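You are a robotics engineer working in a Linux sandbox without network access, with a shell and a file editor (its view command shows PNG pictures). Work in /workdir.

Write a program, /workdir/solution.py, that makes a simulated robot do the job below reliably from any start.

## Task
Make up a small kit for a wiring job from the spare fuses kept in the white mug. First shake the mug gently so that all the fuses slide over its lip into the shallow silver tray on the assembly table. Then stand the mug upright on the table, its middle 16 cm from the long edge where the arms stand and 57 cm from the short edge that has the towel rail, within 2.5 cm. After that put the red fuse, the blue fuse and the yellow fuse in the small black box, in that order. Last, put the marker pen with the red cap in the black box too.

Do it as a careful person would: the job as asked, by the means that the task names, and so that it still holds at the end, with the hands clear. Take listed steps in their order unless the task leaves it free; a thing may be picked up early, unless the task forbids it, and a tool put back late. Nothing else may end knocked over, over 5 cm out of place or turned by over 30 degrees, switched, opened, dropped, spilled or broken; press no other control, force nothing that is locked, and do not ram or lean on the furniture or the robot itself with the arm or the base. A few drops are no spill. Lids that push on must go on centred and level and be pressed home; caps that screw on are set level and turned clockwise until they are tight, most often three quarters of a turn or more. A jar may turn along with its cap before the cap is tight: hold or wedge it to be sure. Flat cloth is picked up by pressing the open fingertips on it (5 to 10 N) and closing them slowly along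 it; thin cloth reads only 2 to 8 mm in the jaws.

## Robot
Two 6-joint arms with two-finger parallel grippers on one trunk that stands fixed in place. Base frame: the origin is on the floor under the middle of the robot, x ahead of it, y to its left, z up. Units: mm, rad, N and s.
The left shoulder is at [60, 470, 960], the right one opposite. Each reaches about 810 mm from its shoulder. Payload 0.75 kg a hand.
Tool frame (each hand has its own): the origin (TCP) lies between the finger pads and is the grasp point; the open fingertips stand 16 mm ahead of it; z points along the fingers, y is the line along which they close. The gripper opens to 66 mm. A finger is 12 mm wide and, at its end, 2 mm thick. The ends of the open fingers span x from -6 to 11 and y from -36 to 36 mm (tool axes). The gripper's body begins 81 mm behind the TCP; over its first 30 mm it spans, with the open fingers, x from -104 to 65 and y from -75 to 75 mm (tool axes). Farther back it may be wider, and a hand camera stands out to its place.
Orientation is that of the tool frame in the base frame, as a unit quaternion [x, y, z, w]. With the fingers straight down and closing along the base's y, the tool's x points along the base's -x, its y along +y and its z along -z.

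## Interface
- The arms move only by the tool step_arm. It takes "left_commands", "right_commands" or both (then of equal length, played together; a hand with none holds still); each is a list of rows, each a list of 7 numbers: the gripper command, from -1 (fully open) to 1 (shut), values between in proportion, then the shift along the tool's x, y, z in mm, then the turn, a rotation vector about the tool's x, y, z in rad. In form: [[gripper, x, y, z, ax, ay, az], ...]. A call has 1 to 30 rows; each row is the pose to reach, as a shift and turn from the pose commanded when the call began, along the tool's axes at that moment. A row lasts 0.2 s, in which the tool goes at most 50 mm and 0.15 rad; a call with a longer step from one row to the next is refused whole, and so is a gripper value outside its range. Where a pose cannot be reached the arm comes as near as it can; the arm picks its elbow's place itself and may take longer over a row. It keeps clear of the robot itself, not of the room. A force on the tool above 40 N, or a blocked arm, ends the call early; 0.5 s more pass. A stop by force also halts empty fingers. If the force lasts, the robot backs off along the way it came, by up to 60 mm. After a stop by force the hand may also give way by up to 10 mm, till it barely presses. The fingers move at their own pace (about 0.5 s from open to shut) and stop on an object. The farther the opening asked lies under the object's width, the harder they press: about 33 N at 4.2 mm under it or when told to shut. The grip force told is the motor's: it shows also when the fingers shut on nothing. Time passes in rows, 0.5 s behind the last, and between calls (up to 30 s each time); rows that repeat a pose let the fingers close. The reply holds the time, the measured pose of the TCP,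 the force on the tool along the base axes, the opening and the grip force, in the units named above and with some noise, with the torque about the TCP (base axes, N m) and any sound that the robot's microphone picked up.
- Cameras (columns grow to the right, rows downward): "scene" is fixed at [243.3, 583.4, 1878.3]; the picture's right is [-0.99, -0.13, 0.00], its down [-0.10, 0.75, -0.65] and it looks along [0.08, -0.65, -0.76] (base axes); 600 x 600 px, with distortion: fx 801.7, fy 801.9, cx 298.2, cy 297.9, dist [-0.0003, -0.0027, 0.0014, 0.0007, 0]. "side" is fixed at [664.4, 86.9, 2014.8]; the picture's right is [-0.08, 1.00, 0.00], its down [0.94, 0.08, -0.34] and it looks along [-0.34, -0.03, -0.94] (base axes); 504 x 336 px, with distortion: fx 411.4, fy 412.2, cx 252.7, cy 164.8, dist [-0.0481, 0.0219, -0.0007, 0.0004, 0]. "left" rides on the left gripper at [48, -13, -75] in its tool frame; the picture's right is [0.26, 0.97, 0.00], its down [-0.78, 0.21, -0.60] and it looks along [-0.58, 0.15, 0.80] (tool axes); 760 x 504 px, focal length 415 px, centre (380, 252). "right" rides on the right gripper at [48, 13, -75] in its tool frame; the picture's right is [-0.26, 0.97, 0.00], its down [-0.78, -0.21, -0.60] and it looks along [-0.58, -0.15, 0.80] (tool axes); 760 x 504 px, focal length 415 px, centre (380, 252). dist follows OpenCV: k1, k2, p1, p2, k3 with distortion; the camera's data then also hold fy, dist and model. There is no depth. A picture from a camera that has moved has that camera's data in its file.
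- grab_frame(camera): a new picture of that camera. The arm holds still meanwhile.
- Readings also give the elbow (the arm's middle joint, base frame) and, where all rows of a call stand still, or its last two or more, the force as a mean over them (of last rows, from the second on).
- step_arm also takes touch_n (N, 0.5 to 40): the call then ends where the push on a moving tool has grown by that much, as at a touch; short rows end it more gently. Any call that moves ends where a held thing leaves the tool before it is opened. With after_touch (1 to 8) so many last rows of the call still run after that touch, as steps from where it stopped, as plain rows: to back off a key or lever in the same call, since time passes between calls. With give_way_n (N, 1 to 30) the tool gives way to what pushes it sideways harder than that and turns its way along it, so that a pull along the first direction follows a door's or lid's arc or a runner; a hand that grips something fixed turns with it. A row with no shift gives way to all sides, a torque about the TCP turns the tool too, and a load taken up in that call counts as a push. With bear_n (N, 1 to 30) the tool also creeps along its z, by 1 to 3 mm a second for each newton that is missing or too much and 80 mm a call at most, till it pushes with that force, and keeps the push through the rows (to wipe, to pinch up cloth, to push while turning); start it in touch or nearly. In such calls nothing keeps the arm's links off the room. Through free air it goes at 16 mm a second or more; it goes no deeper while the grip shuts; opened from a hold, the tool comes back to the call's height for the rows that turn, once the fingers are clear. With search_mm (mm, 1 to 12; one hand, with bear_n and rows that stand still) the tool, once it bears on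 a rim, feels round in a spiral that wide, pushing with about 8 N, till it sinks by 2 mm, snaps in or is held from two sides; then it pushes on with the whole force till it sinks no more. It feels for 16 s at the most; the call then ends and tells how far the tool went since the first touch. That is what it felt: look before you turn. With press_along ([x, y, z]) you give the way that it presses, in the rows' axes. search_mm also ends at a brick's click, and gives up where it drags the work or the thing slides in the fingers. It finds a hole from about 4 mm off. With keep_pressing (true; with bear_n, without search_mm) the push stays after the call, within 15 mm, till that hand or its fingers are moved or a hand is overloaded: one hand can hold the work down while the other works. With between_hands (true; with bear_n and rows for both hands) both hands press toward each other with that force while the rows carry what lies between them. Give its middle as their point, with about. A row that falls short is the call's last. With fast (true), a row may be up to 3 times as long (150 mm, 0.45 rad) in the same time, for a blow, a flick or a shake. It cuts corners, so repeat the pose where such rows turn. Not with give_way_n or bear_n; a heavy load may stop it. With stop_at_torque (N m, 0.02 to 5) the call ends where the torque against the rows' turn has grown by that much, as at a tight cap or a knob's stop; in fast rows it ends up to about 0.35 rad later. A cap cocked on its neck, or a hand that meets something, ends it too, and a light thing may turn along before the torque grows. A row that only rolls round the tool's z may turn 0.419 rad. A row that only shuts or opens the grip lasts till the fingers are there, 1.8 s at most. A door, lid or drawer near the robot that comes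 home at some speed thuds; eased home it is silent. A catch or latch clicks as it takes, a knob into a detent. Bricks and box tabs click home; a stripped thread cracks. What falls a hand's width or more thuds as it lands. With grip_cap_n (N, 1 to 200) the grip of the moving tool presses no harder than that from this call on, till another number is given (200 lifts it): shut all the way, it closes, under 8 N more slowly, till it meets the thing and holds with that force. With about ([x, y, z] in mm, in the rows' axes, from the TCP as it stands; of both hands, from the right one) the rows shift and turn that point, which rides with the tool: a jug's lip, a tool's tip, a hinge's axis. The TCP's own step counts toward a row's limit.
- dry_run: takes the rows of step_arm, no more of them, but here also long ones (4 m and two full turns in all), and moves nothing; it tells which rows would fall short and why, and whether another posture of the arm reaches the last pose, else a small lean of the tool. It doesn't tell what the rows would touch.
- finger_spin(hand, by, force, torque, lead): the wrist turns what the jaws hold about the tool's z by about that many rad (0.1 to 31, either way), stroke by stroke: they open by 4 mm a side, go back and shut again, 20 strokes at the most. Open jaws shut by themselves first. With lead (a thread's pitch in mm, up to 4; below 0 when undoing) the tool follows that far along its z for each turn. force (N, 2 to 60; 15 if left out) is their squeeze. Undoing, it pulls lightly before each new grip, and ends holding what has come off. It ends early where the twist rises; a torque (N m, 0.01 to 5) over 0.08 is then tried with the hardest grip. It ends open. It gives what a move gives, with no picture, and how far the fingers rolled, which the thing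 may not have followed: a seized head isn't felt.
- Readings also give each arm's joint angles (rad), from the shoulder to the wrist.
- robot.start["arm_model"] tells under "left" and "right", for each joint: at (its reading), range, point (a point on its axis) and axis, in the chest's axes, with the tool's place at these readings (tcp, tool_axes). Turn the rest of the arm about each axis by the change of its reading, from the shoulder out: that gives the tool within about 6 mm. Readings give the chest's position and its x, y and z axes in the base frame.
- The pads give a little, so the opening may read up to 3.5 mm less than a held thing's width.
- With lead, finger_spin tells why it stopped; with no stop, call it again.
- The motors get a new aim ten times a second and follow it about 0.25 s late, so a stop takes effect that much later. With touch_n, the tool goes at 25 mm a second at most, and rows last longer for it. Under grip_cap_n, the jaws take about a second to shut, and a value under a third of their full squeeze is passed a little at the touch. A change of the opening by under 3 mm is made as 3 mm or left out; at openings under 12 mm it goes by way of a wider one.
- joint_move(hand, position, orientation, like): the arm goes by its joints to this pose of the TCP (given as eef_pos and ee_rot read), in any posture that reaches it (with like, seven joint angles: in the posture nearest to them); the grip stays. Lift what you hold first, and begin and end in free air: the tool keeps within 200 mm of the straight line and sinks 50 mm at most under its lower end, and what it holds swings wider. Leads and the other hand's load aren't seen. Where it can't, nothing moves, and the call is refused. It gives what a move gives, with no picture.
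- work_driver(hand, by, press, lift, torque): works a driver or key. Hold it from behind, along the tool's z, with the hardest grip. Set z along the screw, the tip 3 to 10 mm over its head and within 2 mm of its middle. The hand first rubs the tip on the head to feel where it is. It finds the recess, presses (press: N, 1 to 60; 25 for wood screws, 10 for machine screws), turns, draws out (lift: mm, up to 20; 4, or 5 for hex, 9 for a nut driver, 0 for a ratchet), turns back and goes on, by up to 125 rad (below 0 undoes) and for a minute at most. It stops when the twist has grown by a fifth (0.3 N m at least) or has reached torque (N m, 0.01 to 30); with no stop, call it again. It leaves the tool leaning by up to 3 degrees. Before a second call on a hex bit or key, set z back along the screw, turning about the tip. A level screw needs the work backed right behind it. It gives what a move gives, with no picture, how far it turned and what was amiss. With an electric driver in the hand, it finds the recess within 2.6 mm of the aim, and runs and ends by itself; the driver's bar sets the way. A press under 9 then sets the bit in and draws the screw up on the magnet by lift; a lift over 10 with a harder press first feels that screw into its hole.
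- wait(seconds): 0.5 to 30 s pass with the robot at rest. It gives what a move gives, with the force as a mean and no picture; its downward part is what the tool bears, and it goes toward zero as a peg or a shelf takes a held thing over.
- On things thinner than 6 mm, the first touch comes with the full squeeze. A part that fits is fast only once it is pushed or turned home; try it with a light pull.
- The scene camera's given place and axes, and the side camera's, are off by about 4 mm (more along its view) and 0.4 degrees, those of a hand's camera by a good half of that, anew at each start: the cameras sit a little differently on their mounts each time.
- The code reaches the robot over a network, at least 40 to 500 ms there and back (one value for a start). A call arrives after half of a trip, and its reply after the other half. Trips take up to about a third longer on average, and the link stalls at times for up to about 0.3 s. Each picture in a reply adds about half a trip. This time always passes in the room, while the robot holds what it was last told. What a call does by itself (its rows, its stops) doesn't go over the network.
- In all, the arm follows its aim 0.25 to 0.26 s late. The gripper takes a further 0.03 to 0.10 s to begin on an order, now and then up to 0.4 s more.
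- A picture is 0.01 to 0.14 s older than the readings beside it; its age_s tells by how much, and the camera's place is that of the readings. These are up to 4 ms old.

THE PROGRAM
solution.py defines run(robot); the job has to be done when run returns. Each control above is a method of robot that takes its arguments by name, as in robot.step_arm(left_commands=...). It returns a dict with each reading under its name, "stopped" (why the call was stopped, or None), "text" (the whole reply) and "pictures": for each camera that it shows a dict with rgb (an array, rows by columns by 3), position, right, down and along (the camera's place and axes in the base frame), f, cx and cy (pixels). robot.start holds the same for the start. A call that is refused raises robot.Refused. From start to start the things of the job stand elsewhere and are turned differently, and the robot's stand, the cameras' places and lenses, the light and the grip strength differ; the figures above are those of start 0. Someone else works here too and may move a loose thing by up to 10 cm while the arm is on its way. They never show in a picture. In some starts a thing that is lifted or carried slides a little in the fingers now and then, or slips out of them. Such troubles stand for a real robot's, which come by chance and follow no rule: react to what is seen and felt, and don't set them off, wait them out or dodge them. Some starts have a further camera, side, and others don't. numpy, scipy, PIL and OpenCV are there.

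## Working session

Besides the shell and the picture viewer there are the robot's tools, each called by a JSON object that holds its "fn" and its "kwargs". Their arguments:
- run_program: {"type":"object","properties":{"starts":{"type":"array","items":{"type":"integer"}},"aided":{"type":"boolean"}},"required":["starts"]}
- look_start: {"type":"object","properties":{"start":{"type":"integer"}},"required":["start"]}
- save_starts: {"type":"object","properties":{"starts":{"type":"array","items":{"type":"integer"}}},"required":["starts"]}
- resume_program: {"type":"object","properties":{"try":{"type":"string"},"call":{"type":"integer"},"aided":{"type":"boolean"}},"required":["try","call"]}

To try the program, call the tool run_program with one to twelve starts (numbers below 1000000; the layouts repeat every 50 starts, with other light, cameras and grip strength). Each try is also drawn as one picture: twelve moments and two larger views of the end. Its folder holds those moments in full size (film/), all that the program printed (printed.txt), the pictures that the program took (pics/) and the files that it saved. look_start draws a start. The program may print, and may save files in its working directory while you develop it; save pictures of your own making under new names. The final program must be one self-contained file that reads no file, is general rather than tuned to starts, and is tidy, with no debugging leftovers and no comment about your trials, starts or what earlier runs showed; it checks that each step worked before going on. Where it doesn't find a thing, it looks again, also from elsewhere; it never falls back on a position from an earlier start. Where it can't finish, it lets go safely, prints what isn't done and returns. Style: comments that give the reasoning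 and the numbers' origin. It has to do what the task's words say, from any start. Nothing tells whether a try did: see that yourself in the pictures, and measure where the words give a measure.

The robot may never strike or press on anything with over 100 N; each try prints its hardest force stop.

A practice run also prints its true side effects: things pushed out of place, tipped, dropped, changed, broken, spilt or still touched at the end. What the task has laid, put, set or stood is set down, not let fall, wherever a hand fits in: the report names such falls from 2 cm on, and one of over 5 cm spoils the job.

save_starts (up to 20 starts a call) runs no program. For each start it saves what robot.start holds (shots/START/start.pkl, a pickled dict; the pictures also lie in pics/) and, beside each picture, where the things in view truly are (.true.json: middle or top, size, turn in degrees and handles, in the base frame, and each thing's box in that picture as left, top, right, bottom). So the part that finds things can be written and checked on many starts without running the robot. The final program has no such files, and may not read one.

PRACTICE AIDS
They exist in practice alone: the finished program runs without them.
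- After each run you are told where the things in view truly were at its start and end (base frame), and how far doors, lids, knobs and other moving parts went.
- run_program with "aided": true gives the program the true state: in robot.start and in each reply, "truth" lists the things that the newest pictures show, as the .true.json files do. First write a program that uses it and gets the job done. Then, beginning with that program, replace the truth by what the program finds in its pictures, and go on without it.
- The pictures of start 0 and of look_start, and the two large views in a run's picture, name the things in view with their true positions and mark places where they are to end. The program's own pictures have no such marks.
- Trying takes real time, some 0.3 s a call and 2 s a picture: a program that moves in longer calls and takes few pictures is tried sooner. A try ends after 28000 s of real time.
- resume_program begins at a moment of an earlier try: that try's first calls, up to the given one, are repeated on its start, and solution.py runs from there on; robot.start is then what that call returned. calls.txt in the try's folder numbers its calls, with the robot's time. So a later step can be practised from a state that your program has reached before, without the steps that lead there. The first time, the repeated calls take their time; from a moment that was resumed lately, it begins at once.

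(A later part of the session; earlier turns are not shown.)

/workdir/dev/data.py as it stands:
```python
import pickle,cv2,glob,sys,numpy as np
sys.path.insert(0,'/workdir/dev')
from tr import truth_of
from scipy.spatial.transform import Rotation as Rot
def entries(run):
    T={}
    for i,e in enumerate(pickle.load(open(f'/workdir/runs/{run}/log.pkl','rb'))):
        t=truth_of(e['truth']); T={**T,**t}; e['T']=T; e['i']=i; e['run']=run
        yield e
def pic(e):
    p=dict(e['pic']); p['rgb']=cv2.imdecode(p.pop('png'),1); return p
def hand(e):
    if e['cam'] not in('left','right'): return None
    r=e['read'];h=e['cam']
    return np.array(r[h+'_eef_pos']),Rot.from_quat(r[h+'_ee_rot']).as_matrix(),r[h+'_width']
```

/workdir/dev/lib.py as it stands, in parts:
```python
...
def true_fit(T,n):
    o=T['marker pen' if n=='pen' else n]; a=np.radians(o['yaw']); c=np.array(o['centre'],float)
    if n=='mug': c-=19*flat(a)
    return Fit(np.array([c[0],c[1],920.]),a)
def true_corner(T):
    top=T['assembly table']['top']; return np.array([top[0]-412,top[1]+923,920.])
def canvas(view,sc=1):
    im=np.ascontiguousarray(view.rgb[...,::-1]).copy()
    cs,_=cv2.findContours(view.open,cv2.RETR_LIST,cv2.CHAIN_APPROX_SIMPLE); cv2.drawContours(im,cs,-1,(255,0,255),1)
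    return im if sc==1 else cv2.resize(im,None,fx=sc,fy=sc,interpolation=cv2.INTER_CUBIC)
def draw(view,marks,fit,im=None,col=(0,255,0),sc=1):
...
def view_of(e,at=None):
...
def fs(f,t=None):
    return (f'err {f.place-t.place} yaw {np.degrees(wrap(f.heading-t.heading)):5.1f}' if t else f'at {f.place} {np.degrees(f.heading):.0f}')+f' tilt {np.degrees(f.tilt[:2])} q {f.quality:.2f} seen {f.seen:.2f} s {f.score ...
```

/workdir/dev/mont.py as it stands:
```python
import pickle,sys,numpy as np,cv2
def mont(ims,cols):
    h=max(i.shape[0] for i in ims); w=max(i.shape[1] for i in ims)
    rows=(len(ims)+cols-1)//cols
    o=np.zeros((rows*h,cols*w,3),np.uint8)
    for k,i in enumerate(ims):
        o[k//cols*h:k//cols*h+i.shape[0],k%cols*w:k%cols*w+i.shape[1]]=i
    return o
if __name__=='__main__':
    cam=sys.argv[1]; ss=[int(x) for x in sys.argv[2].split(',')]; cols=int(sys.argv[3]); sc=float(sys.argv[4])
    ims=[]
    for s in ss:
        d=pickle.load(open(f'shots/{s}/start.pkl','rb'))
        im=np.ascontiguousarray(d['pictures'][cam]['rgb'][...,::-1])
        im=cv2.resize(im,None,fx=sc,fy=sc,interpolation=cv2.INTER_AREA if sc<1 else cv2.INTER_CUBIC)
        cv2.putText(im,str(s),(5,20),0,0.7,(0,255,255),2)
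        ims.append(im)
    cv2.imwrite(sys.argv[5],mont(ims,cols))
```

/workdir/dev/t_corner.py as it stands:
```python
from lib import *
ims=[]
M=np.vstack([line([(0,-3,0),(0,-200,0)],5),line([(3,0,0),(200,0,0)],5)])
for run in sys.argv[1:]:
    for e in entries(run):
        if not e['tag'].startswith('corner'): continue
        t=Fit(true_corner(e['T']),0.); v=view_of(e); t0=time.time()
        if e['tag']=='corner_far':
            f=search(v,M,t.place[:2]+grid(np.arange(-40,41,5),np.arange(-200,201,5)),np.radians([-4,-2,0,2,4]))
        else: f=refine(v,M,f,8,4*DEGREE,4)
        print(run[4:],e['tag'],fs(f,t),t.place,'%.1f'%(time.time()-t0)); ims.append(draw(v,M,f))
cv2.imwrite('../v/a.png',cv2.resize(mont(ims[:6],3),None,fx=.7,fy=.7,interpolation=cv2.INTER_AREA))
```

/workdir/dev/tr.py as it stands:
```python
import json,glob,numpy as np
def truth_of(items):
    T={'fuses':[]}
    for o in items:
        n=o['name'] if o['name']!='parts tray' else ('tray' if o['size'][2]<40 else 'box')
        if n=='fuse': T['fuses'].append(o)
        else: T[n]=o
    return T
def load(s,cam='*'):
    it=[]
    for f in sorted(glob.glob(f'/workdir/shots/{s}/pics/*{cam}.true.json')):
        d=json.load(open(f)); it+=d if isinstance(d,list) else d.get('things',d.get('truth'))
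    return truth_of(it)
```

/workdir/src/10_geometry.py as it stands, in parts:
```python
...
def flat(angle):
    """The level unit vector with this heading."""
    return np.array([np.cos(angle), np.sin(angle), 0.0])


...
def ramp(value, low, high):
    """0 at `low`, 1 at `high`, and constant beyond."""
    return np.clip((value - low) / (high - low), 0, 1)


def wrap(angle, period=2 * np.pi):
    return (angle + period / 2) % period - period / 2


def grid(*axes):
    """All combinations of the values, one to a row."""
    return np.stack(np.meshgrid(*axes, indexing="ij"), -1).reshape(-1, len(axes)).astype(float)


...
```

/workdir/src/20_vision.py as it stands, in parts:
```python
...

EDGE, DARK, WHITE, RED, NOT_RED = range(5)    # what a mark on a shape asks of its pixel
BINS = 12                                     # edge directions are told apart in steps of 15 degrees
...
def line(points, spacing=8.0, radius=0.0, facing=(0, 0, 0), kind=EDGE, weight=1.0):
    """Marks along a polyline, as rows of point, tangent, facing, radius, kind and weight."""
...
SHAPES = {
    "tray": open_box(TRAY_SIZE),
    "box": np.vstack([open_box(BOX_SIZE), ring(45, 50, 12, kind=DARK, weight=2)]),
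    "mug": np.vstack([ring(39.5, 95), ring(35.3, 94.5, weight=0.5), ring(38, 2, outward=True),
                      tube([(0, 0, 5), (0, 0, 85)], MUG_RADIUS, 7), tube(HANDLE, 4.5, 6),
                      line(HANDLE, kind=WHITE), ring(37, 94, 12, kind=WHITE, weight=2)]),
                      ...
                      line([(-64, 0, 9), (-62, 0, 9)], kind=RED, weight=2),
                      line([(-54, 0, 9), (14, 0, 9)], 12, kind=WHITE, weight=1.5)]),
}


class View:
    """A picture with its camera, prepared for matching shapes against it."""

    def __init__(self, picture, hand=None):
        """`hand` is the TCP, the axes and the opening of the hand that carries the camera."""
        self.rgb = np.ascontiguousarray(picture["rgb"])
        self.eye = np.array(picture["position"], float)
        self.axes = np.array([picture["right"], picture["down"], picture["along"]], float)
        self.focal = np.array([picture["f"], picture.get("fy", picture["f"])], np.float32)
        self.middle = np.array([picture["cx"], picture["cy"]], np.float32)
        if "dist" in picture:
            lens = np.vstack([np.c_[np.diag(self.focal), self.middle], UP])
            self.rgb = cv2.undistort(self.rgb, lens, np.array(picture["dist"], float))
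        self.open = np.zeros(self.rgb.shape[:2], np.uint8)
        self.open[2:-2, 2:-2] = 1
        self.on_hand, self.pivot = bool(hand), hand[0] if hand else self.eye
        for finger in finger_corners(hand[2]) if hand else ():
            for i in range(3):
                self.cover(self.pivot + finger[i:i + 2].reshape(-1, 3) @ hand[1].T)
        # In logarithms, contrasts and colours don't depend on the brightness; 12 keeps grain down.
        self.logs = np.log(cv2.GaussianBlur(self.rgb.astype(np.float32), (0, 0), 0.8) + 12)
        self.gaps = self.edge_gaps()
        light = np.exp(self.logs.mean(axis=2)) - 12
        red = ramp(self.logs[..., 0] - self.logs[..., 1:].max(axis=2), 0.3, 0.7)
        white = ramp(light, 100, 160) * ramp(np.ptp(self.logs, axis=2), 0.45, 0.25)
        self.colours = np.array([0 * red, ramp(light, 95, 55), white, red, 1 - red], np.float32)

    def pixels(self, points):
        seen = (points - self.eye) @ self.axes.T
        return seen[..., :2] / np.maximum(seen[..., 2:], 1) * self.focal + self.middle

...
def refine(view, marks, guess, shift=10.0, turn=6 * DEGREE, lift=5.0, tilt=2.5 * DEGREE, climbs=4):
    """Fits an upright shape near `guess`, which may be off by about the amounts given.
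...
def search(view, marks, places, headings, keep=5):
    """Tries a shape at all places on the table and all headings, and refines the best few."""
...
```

View /workdir/v/a.png

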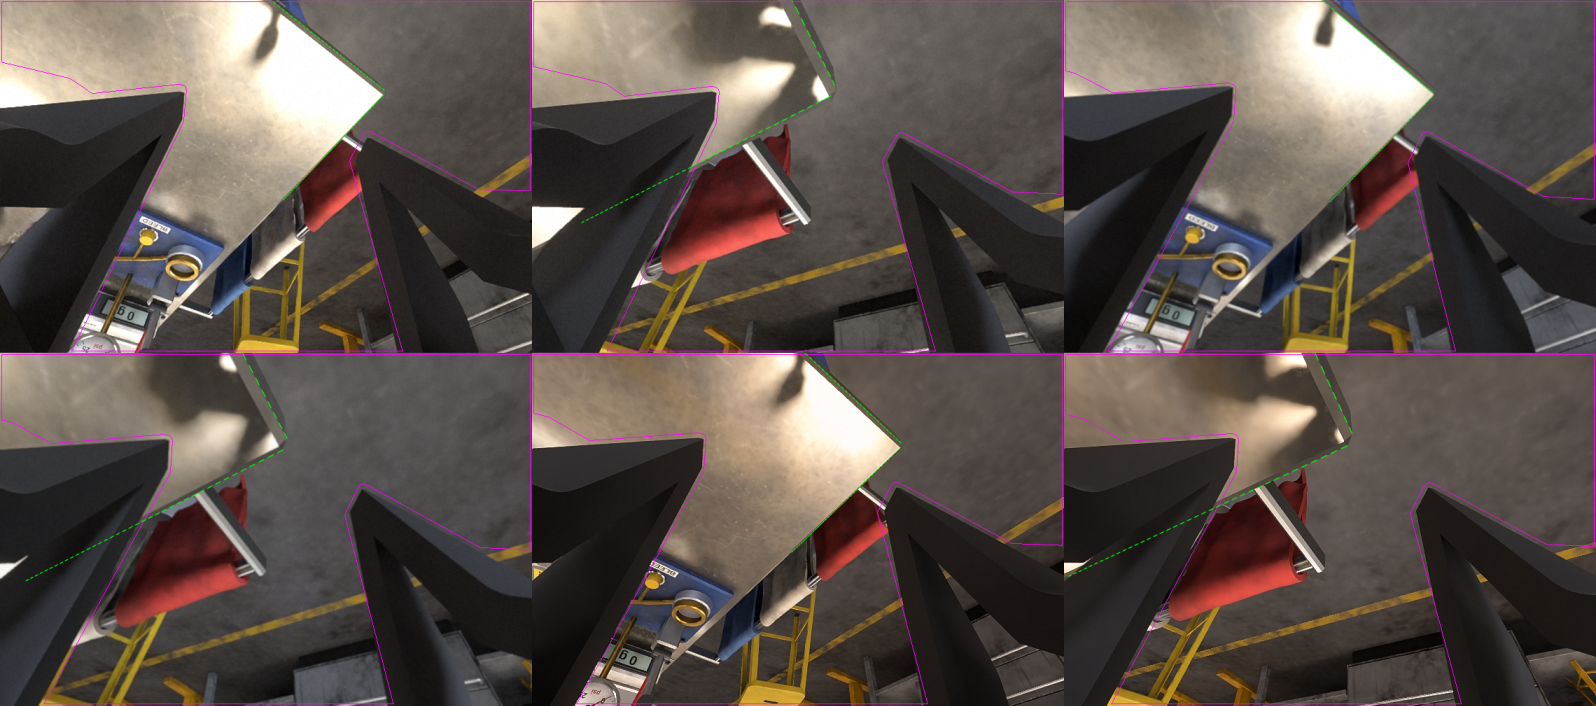

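View /workdir/v/b.png

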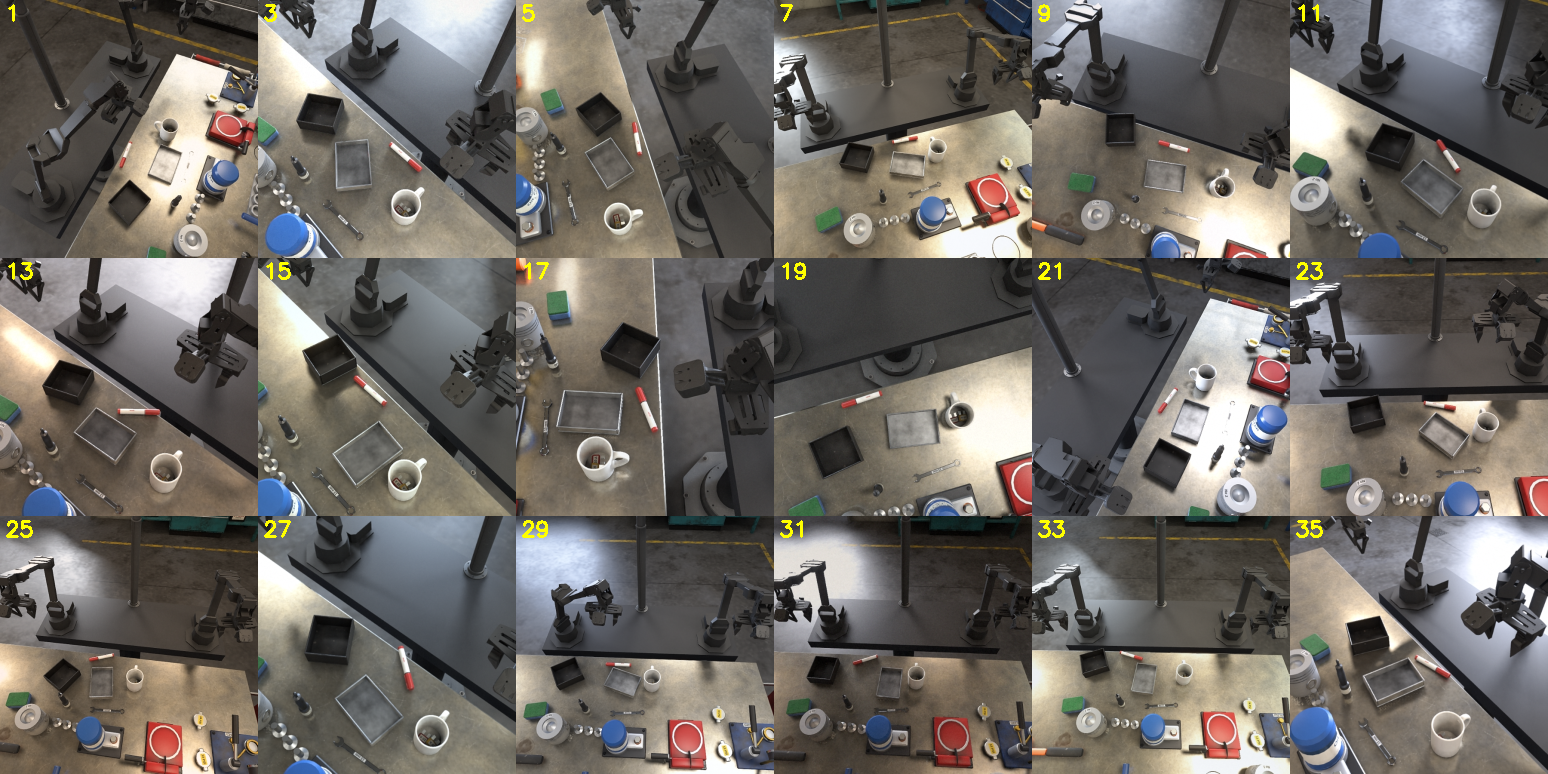

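```bash
cd /workdir && python - <<'EOF'
s=open('src/20_vision.py').read()
s=s.replace('''                      line([(-54, 0, 9), (14, 0, 9)], 12, kind=WHITE, weight=1.5)]),
''','''                      line([(-54, 0, 9), (14, 0, 9)], 12, kind=WHITE, weight=1.5)]),
    # The table's top is lighter than the floor and the stand. It lies toward +x of its long edge,
    # and toward -y of the short edge at the corner on the robot's left.
    "edge": np.vstack([line([(x, -500, 0), (x, 500, 0)], kind=kind)
                       for x, kind in ((0, EDGE), (5, LIGHT), (15, LIGHT), (-20, DARK))]),
    "corner": np.vstack([line([(0, -200, 0), (0, 0, 0), (200, 0, 0)], 5),
                         line([(8, -200, 0), (8, -8, 0), (200, -8, 0)], 15, kind=LIGHT),
                         line([(-30, -100, 0), (-30, 12, 0), (25, 12, 0)], 15, kind=DARK)]),
''')
s=s.replace("EDGE, DARK, WHITE, RED, NOT_RED = range(5)    # what a mark on a shape asks of its pixel","EDGE, DARK, LIGHT, WHITE, RED, NOT_RED = range(6)    # what a mark on a shape asks of its pixel")
s=s.replace("self.colours = np.array([0 * red, ramp(light, 95, 55), white, red, 1 - red], np.float32)","self.colours = np.array([0 * red, ramp(light, 95, 55), ramp(light, 70, 120), white, red, 1 - red])")
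open('src/20_vision.py','w').write(s)
EOF
cd dev && cat > t_edge.py <<'EOF'
from lib import *
o=[]
for s in range(50):
    st=pickle.load(open(f'/workdir/shots/{s}/start.pkl','rb')); T=load(s); v=View(st['pictures']['scene']); c=true_corner(T)
    f=search(v,SHAPES['edge'],grid(np.arange(150,520,4),[0]),np.arange(-12,12.1,1)*DEGREE,3)
    t=true_fit(T,'mug'); m=search(v,SHAPES['mug'],t.place[:2]+grid(np.arange(-24,25,8),np.arange(-24,25,8)),np.arange(0,360,20)*DEGREE)
    d=(m.place-f.place)@flat(f.heading)
    o.append([s,f.place[0]-c[0],np.degrees(f.heading),f.quality*100,f.seen*100,d-(t.place[0]-c[0]),*(m.place-t.place)[:2],np.degrees(wrap(m.heading-t.heading)),m.score*100])
o=np.array(o); print('s dx heading q seen derr mugx mugy mugyaw score'); print(o[np.argsort(-abs(o[:,5]))[:8]]); print(o.mean(0)); print(o.std(0)); print(o.min(0)); print(o.max(0))
EOF
export OMP_NUM_THREADS=1 OPENBLAS_NUM_THREADS=1; python t_edge.py & sed -i 's/^M=.*/M=SHAPES["corner"]/' t_corner.py; python t_corner.py 011_start{2,4,6,0,1,5,17,34} > /tmp/c.txt; wait; cat /tmp/c.txt
python - <<'EOF'
from lib import *
ims=[]
for run,ids in (('011_start2',(24,33)),('011_start4',(24,25)),('011_start6',(24,25)),('009_start3',None)):
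    E=list(entries(run))
    for e in ([E[i] for i in ids] if ids else [[x for x in E if x['tag']==t][0] for t in('tray_far','fuse_hover')]):
        v=view_of(e); L=v.logs; r,g,b=L[...,0],L[...,1],L[...,2]
        red=r-np.maximum(g,b)-np.maximum(g-b,0); yel=np.minimum(g,r)-b-np.maximum(r-g-0.35,0)*2; blue=np.minimum(b-r,1.5*(b-g))
        m=np.clip(np.dstack([blue,yel,red])*255,0,255).astype(np.uint8)
        ims+=[canvas(v)[:300],m[:300]]
cv2.imwrite('../v/a.png',cv2.resize(mont(ims,4),None,fx=.52,fy=.52,interpolation=cv2.INTER_AREA))
EOF
```

```text
s dx heading q seen derr mugx mugy mugyaw score
[[ 38.  -78.4  -0.1  61.9  88.4  82.9   5.    0.9  -2.1  75. ]
 [  8.  -72.9  -0.3  77.   82.2  64.   -8.1  10.7  -1.5  75.2]
 [  7.  -48.7   0.2  70.8 100.   40.2  -8.9   0.1   1.   69.1]
 [ 31.  -33.4  -0.3  69.3 100.   35.3   2.5   2.3   0.9  65.1]
 [  3.  -30.9  -0.3  86.   91.   28.5  -1.8  -5.7  -2.4  72.2]
 [ 22.  -32.8   0.   88.8  85.8  26.9  -6.    3.8  -2.4  77.1]
 [ 27.  -29.    0.2  79.8  89.6  25.6  -4.3   0.3  -1.6  73.8]
 [ 15.  -25.3  -0.5  69.6  86.8  25.5   1.4   1.3  -3.1  75.8]]
[24.5 -6.9 -0.1 79.6 91.4  5.1 -1.6  0.6 -2.1 71.7]
[14.4 19.4  0.3  9.1  7.1 18.3  4.9  4.8 11.4  3.7]
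[  0.  -78.4  -0.8  61.9  75.6  -6.  -14.6 -11.4 -79.9  62.2]
[ 49.   14.2   0.7  97.1 100.   82.9  13.2  14.4   4.5  78.9]
start2 corner_far err [-3.  13.  -2.2] yaw   0.5 tilt [-1.3  0.6] q 0.88 seen 0.92 s 0.84 [270. 700. 920.] 0.2
start2 corner_near err [-1.2  0.2 -5.5] yaw  -0.8 tilt [-2.8  1.1] q 0.75 seen 0.35 s 0.50 [270. 700. 920.] 0.2
start4 corner_far err [ 1.6  3.2 -2.8] yaw  -1.1 tilt [-1.2  0.1] q 0.88 seen 0.91 s 0.83 [270. 700. 920.] 0.2
start4 corner_near err [ 1.3 -0.9 -6.4] yaw  -1.3 tilt [-1.8  1.1] q 0.79 seen 0.36 s 0.53 [270. 700. 920.] 0.2
start6 corner_far err [ 7.4 -5.1 -1.7] yaw  -3.4 tilt [-1.2  1.3] q 0.91 seen 0.88 s 0.84 [270. 700. 920.] 0.2
start6 corner_near err [ 6.8 -6.3 -3.5] yaw  -3.5 tilt [-1.3  1.8] q 0.74 seen 0.30 s 0.50 [270. 700. 920.] 0.2
start0 corner_far err [-1.5  2.2 -0.8] yaw   1.3 tilt [-0.5  0.7] q 0.91 seen 0.78 s 0.80 [320. 650. 920.] 0.2
start0 corner_near err [ 2.7 -0.7 -2.8] yaw   0.2 tilt [-1.   0.6] q 0.75 seen 0.36 s 0.52 [320. 650. 920.] 0.2
start1 corner_far err [-6.9 -1.4  0. ] yaw  -5.0 tilt [-0.  -0.1] q 0.93 seen 0.59 s 0.71 [270. 600. 920.] 0.3
start1 corner_near err [-3.9 -5.3 -0.3] yaw  -6.2 tilt [-0.6 -0.2] q 0.76 seen 0.29 s 0.50 [270. 600. 920.] 0.2
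start5 corner_far err [ 5.9  5.9 -1.9] yaw  -1.3 tilt [-1.6 -0.7] q 0.92 seen 0.94 s 0.88 [320. 700. 920.] 0.3
start5 corner_near err [ 0.8  3.9 -6.3] yaw  -0.8 tilt [-2.4  0.4] q 0.80 seen 0.40 s 0.55 [320. 700. 920.] 0.2
start17 corner_far err [ 2.7 -3.5 -2.7] yaw   0.1 tilt [-1.3 -0.9] q 0.88 seen 0.93 s 0.84 [371. 700. 920.] 0.3
start17 corner_near err [ 0.8 -1.  -5.1] yaw   1.3 tilt [-0.7  0.1] q 0.79 seen 0.40 s 0.55 [371. 700. 920.] 0.2
start34 corner_far err [-10.6   1.8   2.2] yaw   3.2 tilt [0.5 1.4] q 0.89 seen 0.85 s 0.81 [420. 750. 920.] 0.4
start34 corner_near err [-1.8 -7.2  1.4] yaw   2.1 tilt [-0.4  1.4] q 0.77 seen 0.34 s 0.51 [420. 750. 920.] 0.4
```

View /workdir/v/a.png

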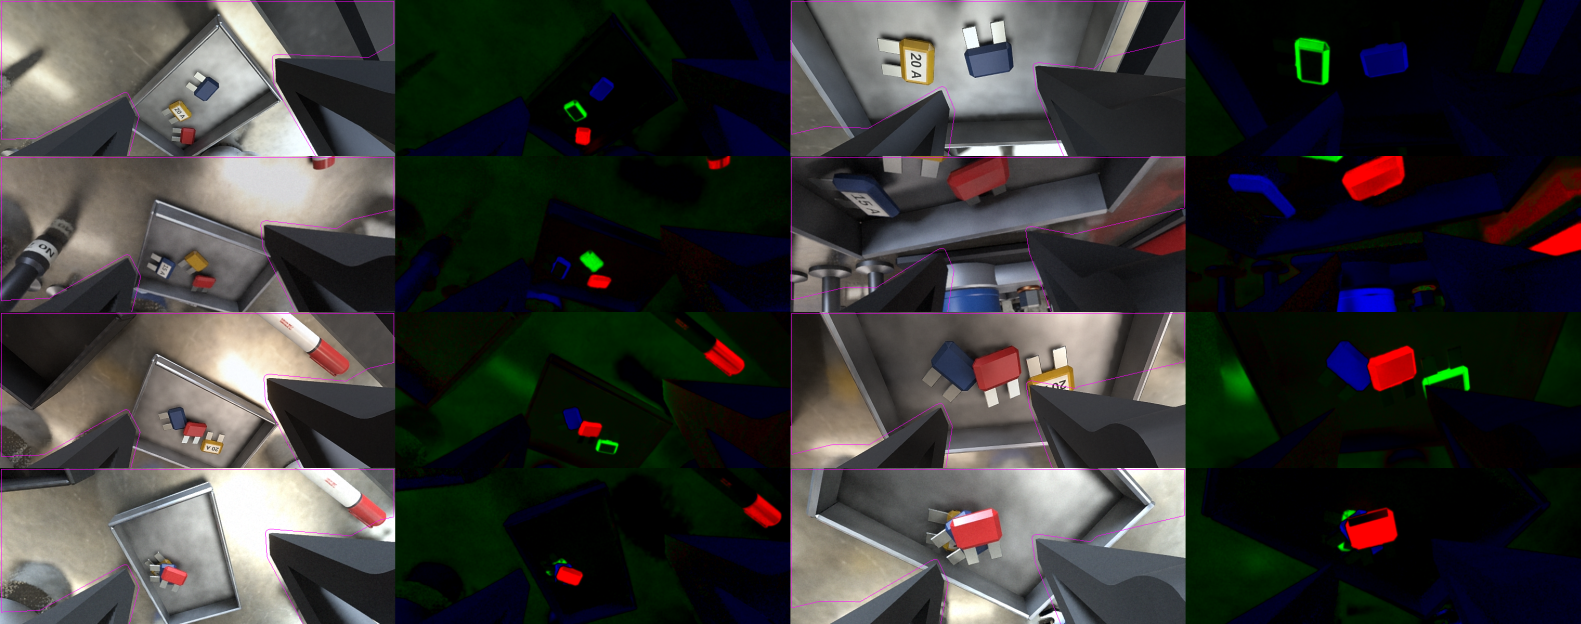

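```bash
cd /workdir/dev && cat > t_edge2.py <<'EOF'
from lib import *
ims=[]
for s in (38,8,3):
    st=pickle.load(open(f'/workdir/shots/{s}/start.pkl','rb')); T=load(s); v=View(st['pictures']['scene']); c=true_corner(T)
    f=search(v,SHAPES['edge'],grid(np.arange(150,520,4),[0]),np.arange(-12,12.1,1)*DEGREE,3)
    t=refine(v,SHAPES['edge'],Fit(c*[1,0,1],0.)); print(fs(f),fs(t))
    ims.append(draw(v,SHAPES['edge'][:125],t,draw(v,SHAPES['edge'][:125],f),(0,0,255)))
cv2.imwrite('../v/a.png',cv2.resize(mont(ims,3),None,fx=.8,fy=.8,interpolation=cv2.INTER_AREA))
EOF
python t_edge2.py
```

```text
at [241.6   0.  920. ] -0 tilt [0. 0.] q 0.62 seen 0.88 s 0.59 at [326.5  -6.  920. ] -0 tilt [0. 0.] q 0.63 seen 0.85 s 0.59
at [197.1  -1.8 920. ] -0 tilt [0. 0.] q 0.77 seen 0.83 s 0.70 at [261.6  -1.6 920. ] -0 tilt [0. 0.] q 0.64 seen 0.81 s 0.59
at [239.1  -6.6 920. ] -0 tilt [0. 0.] q 0.86 seen 0.90 s 0.81 at [261.1  -1.6 920. ] -3 tilt [0. 0.] q 0.74 seen 0.92 s 0.71
```

View /workdir/v/a.png

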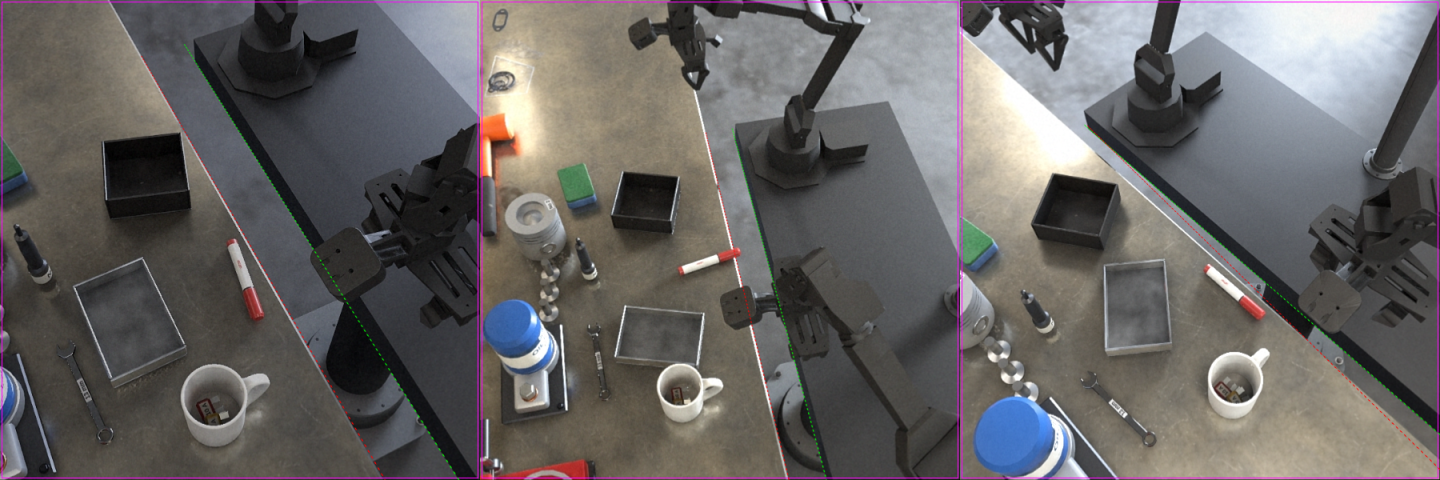

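```bash
cd /workdir && python - <<'EOF'
s=open('src/20_vision.py').read()
a=s.index("    # The table's top is lighter"); b=s.index("}\n\n\nclass View")
s=s[:a]+'''    # The table's top is warmer in colour than the floor and the stand. It lies toward +x of its
    # long edge, and toward -y of the short edge at the corner on the robot's left.
    "edge": np.vstack([line([(x, -500, 0), (x, 500, 0)], kind=kind, weight=weight)
                       for x, kind, weight in ((0, EDGE, 1), (8, WARM, 3), (-10, COOL, 3))]),
    "corner": np.vstack([line([(0, -200, 0), (0, 0, 0), (200, 0, 0)], 5),
                         line([(15, -200, 0), (15, -15, 0), (100, -15, 0)], 10, kind=WARM),
                         line([(-30, -200, 0), (-30, 15, 0), (25, 15, 0)], 10, kind=COOL)]),
'''+s[b:]
s=s.replace("EDGE, DARK, LIGHT, WHITE, RED, NOT_RED = range(6)    # what a mark on a shape asks of its pixel","# What a mark on a shape asks of its pixel.\nEDGE, DARK, WHITE, RED, NOT_RED, WARM, COOL = range(7)")
s=s.replace("        self.colours = np.array([0 * red, ramp(light, 95, 55), ramp(light, 70, 120), white, red, 1 - red])","        warm = ramp(self.logs[..., 0] - self.logs[..., 2], -0.25, 0.5)\n        self.colours = np.array([0 * red, ramp(light, 95, 55), white, red, 1 - red, warm, 1 - warm])")
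open('src/20_vision.py','w').write(s)
EOF
cd dev; export OMP_NUM_THREADS=1 OPENBLAS_NUM_THREADS=1; python t_edge.py & python t_corner.py 011_start{2,4,6,0,1,5,17,34} > /tmp/c.txt; python - <<'EOF'
from lib import *
ims=[]
for run,i in (('011_start2',33),('011_start6',25),('011_start4',33),('011_start4',24),('011_start2',27),('011_start4',46)):
    e=list(entries(run))[i]; v=view_of(e); P=np.array([v.pixels(np.array(o['centre'],float)) for o in e['T']['fuses']]); P=P[((P>0)&(P<[760,504])).all(1)]
    c=np.clip(P.mean(0),[160,100],[600,400]).astype(int); k=160 if i not in(24,46) else 80
    ims.append(cv2.resize(canvas(v)[c[1]-k*5//8:c[1]+k*5//8,c[0]-k:c[0]+k],(512,320),interpolation=cv2.INTER_CUBIC))
cv2.imwrite('../v/a.png',mont(ims,3))
EOF
wait; cat /tmp/c.txt
```

```text
s dx heading q seen derr mugx mugy mugyaw score
[[  1.  -47.2   0.1  59.4 100.   50.4   3.1   2.4  -2.2  71.8]
 [ 42.  -46.7  -0.2  62.6 100.   44.5  -1.9   3.4  -0.8  70.3]
 [  7.  -48.8   0.3  60.9 100.   40.2  -8.9   0.1   1.   69.1]
 [ 23.  -32.   -0.   60.7  97.3  32.7   0.8   1.5   0.5  67.8]
 [ 15.  -25.   -0.4  63.3  85.9  25.4   1.4   1.3  -3.1  75.8]
 [  5.    9.    0.5  65.6  79.2  -6.5   1.3   2.9  -1.   76.1]
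 [  8.   -2.7  -0.3  65.4  82.4  -6.1  -8.1  10.7  -1.5  75.2]
 [  6.    7.6  -0.6  66.3  84.5  -6.1   3.    1.5  -2.1  73.9]]
[24.5 -2.3 -0.  64.6 91.4  0.8 -1.6  0.6 -2.1 71.7]
[14.4 14.1  0.3  2.7  7.1 13.1  4.9  4.8 11.4  3.7]
[  0.  -48.8  -0.6  59.4  74.4  -6.5 -14.6 -11.4 -79.9  62.2]
[ 49.   19.7   1.2  71.5 100.   50.4  13.2  14.4   4.5  78.9]
start2 corner_far err [-3.8  5.6  0.3] yaw   0.5 tilt [-0.3  0.4] q 0.76 seen 0.87 s 0.72 [270. 700. 920.] 0.3
start2 corner_near err [-1.9 -3.4 -1.2] yaw  -0.9 tilt [-1.1  0.5] q 0.82 seen 0.31 s 0.52 [270. 700. 920.] 0.2
start4 corner_far err [  2.4 -12.5   0.4] yaw  -1.0 tilt [1.4 0.5] q 0.79 seen 0.84 s 0.72 [270. 700. 920.] 0.3
start4 corner_near err [ 5.1 -7.3 -0.6] yaw  -1.3 tilt [2.  0.8] q 0.83 seen 0.32 s 0.53 [270. 700. 920.] 0.2
start6 corner_far err [  8.  -14.6  -0.7] yaw  -3.3 tilt [0.5 1.6] q 0.80 seen 0.81 s 0.72 [270. 700. 920.] 0.3
start6 corner_near err [ 6.  -9.6 -0.1] yaw  -3.2 tilt [0.8 1.7] q 0.83 seen 0.29 s 0.52 [270. 700. 920.] 0.2
start0 corner_far err [-1.9  2.6 -0.9] yaw   1.1 tilt [-0.5  0.6] q 0.82 seen 0.71 s 0.70 [320. 650. 920.] 0.3
start0 corner_near err [ 2.8 -0.8 -2.8] yaw   0.4 tilt [-1.   0.6] q 0.84 seen 0.34 s 0.55 [320. 650. 920.] 0.2
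start1 corner_far err [-7.2 -1.4 -0. ] yaw  -5.1 tilt [-0.  -0.2] q 0.83 seen 0.51 s 0.62 [270. 600. 920.] 0.3
start1 corner_near err [-3.9 -5.2 -0.9] yaw  -6.2 tilt [-0.4 -0.4] q 0.80 seen 0.28 s 0.51 [270. 600. 920.] 0.2
start5 corner_far err [ 4.4  7.7 -4.1] yaw  -1.4 tilt [-1.7 -1.1] q 0.76 seen 0.90 s 0.72 [320. 700. 920.] 0.4
start5 corner_near err [ 5.3  4.2 -6.2] yaw  -0.9 tilt [-2.5  0.3] q 0.81 seen 0.38 s 0.55 [320. 700. 920.] 0.2
start17 corner_far err [  2.1 -10.7  -0.3] yaw   0.0 tilt [-0.1 -1. ] q 0.78 seen 0.88 s 0.73 [371. 700. 920.] 0.3
start17 corner_near err [ 3.8 -4.4  0.4] yaw   1.1 tilt [ 0.4 -0.9] q 0.82 seen 0.37 s 0.55 [371. 700. 920.] 0.2
start34 corner_far err [-15.6   2.7   0.7] yaw   3.2 tilt [0.4 1.2] q 0.78 seen 0.82 s 0.71 [420. 750. 920.] 0.3
start34 corner_near err [-2.  -4.3 -0.4] yaw   1.9 tilt [-0.1  1.1] q 0.82 seen 0.35 s 0.52 [420. 750. 920.] 0.3
```

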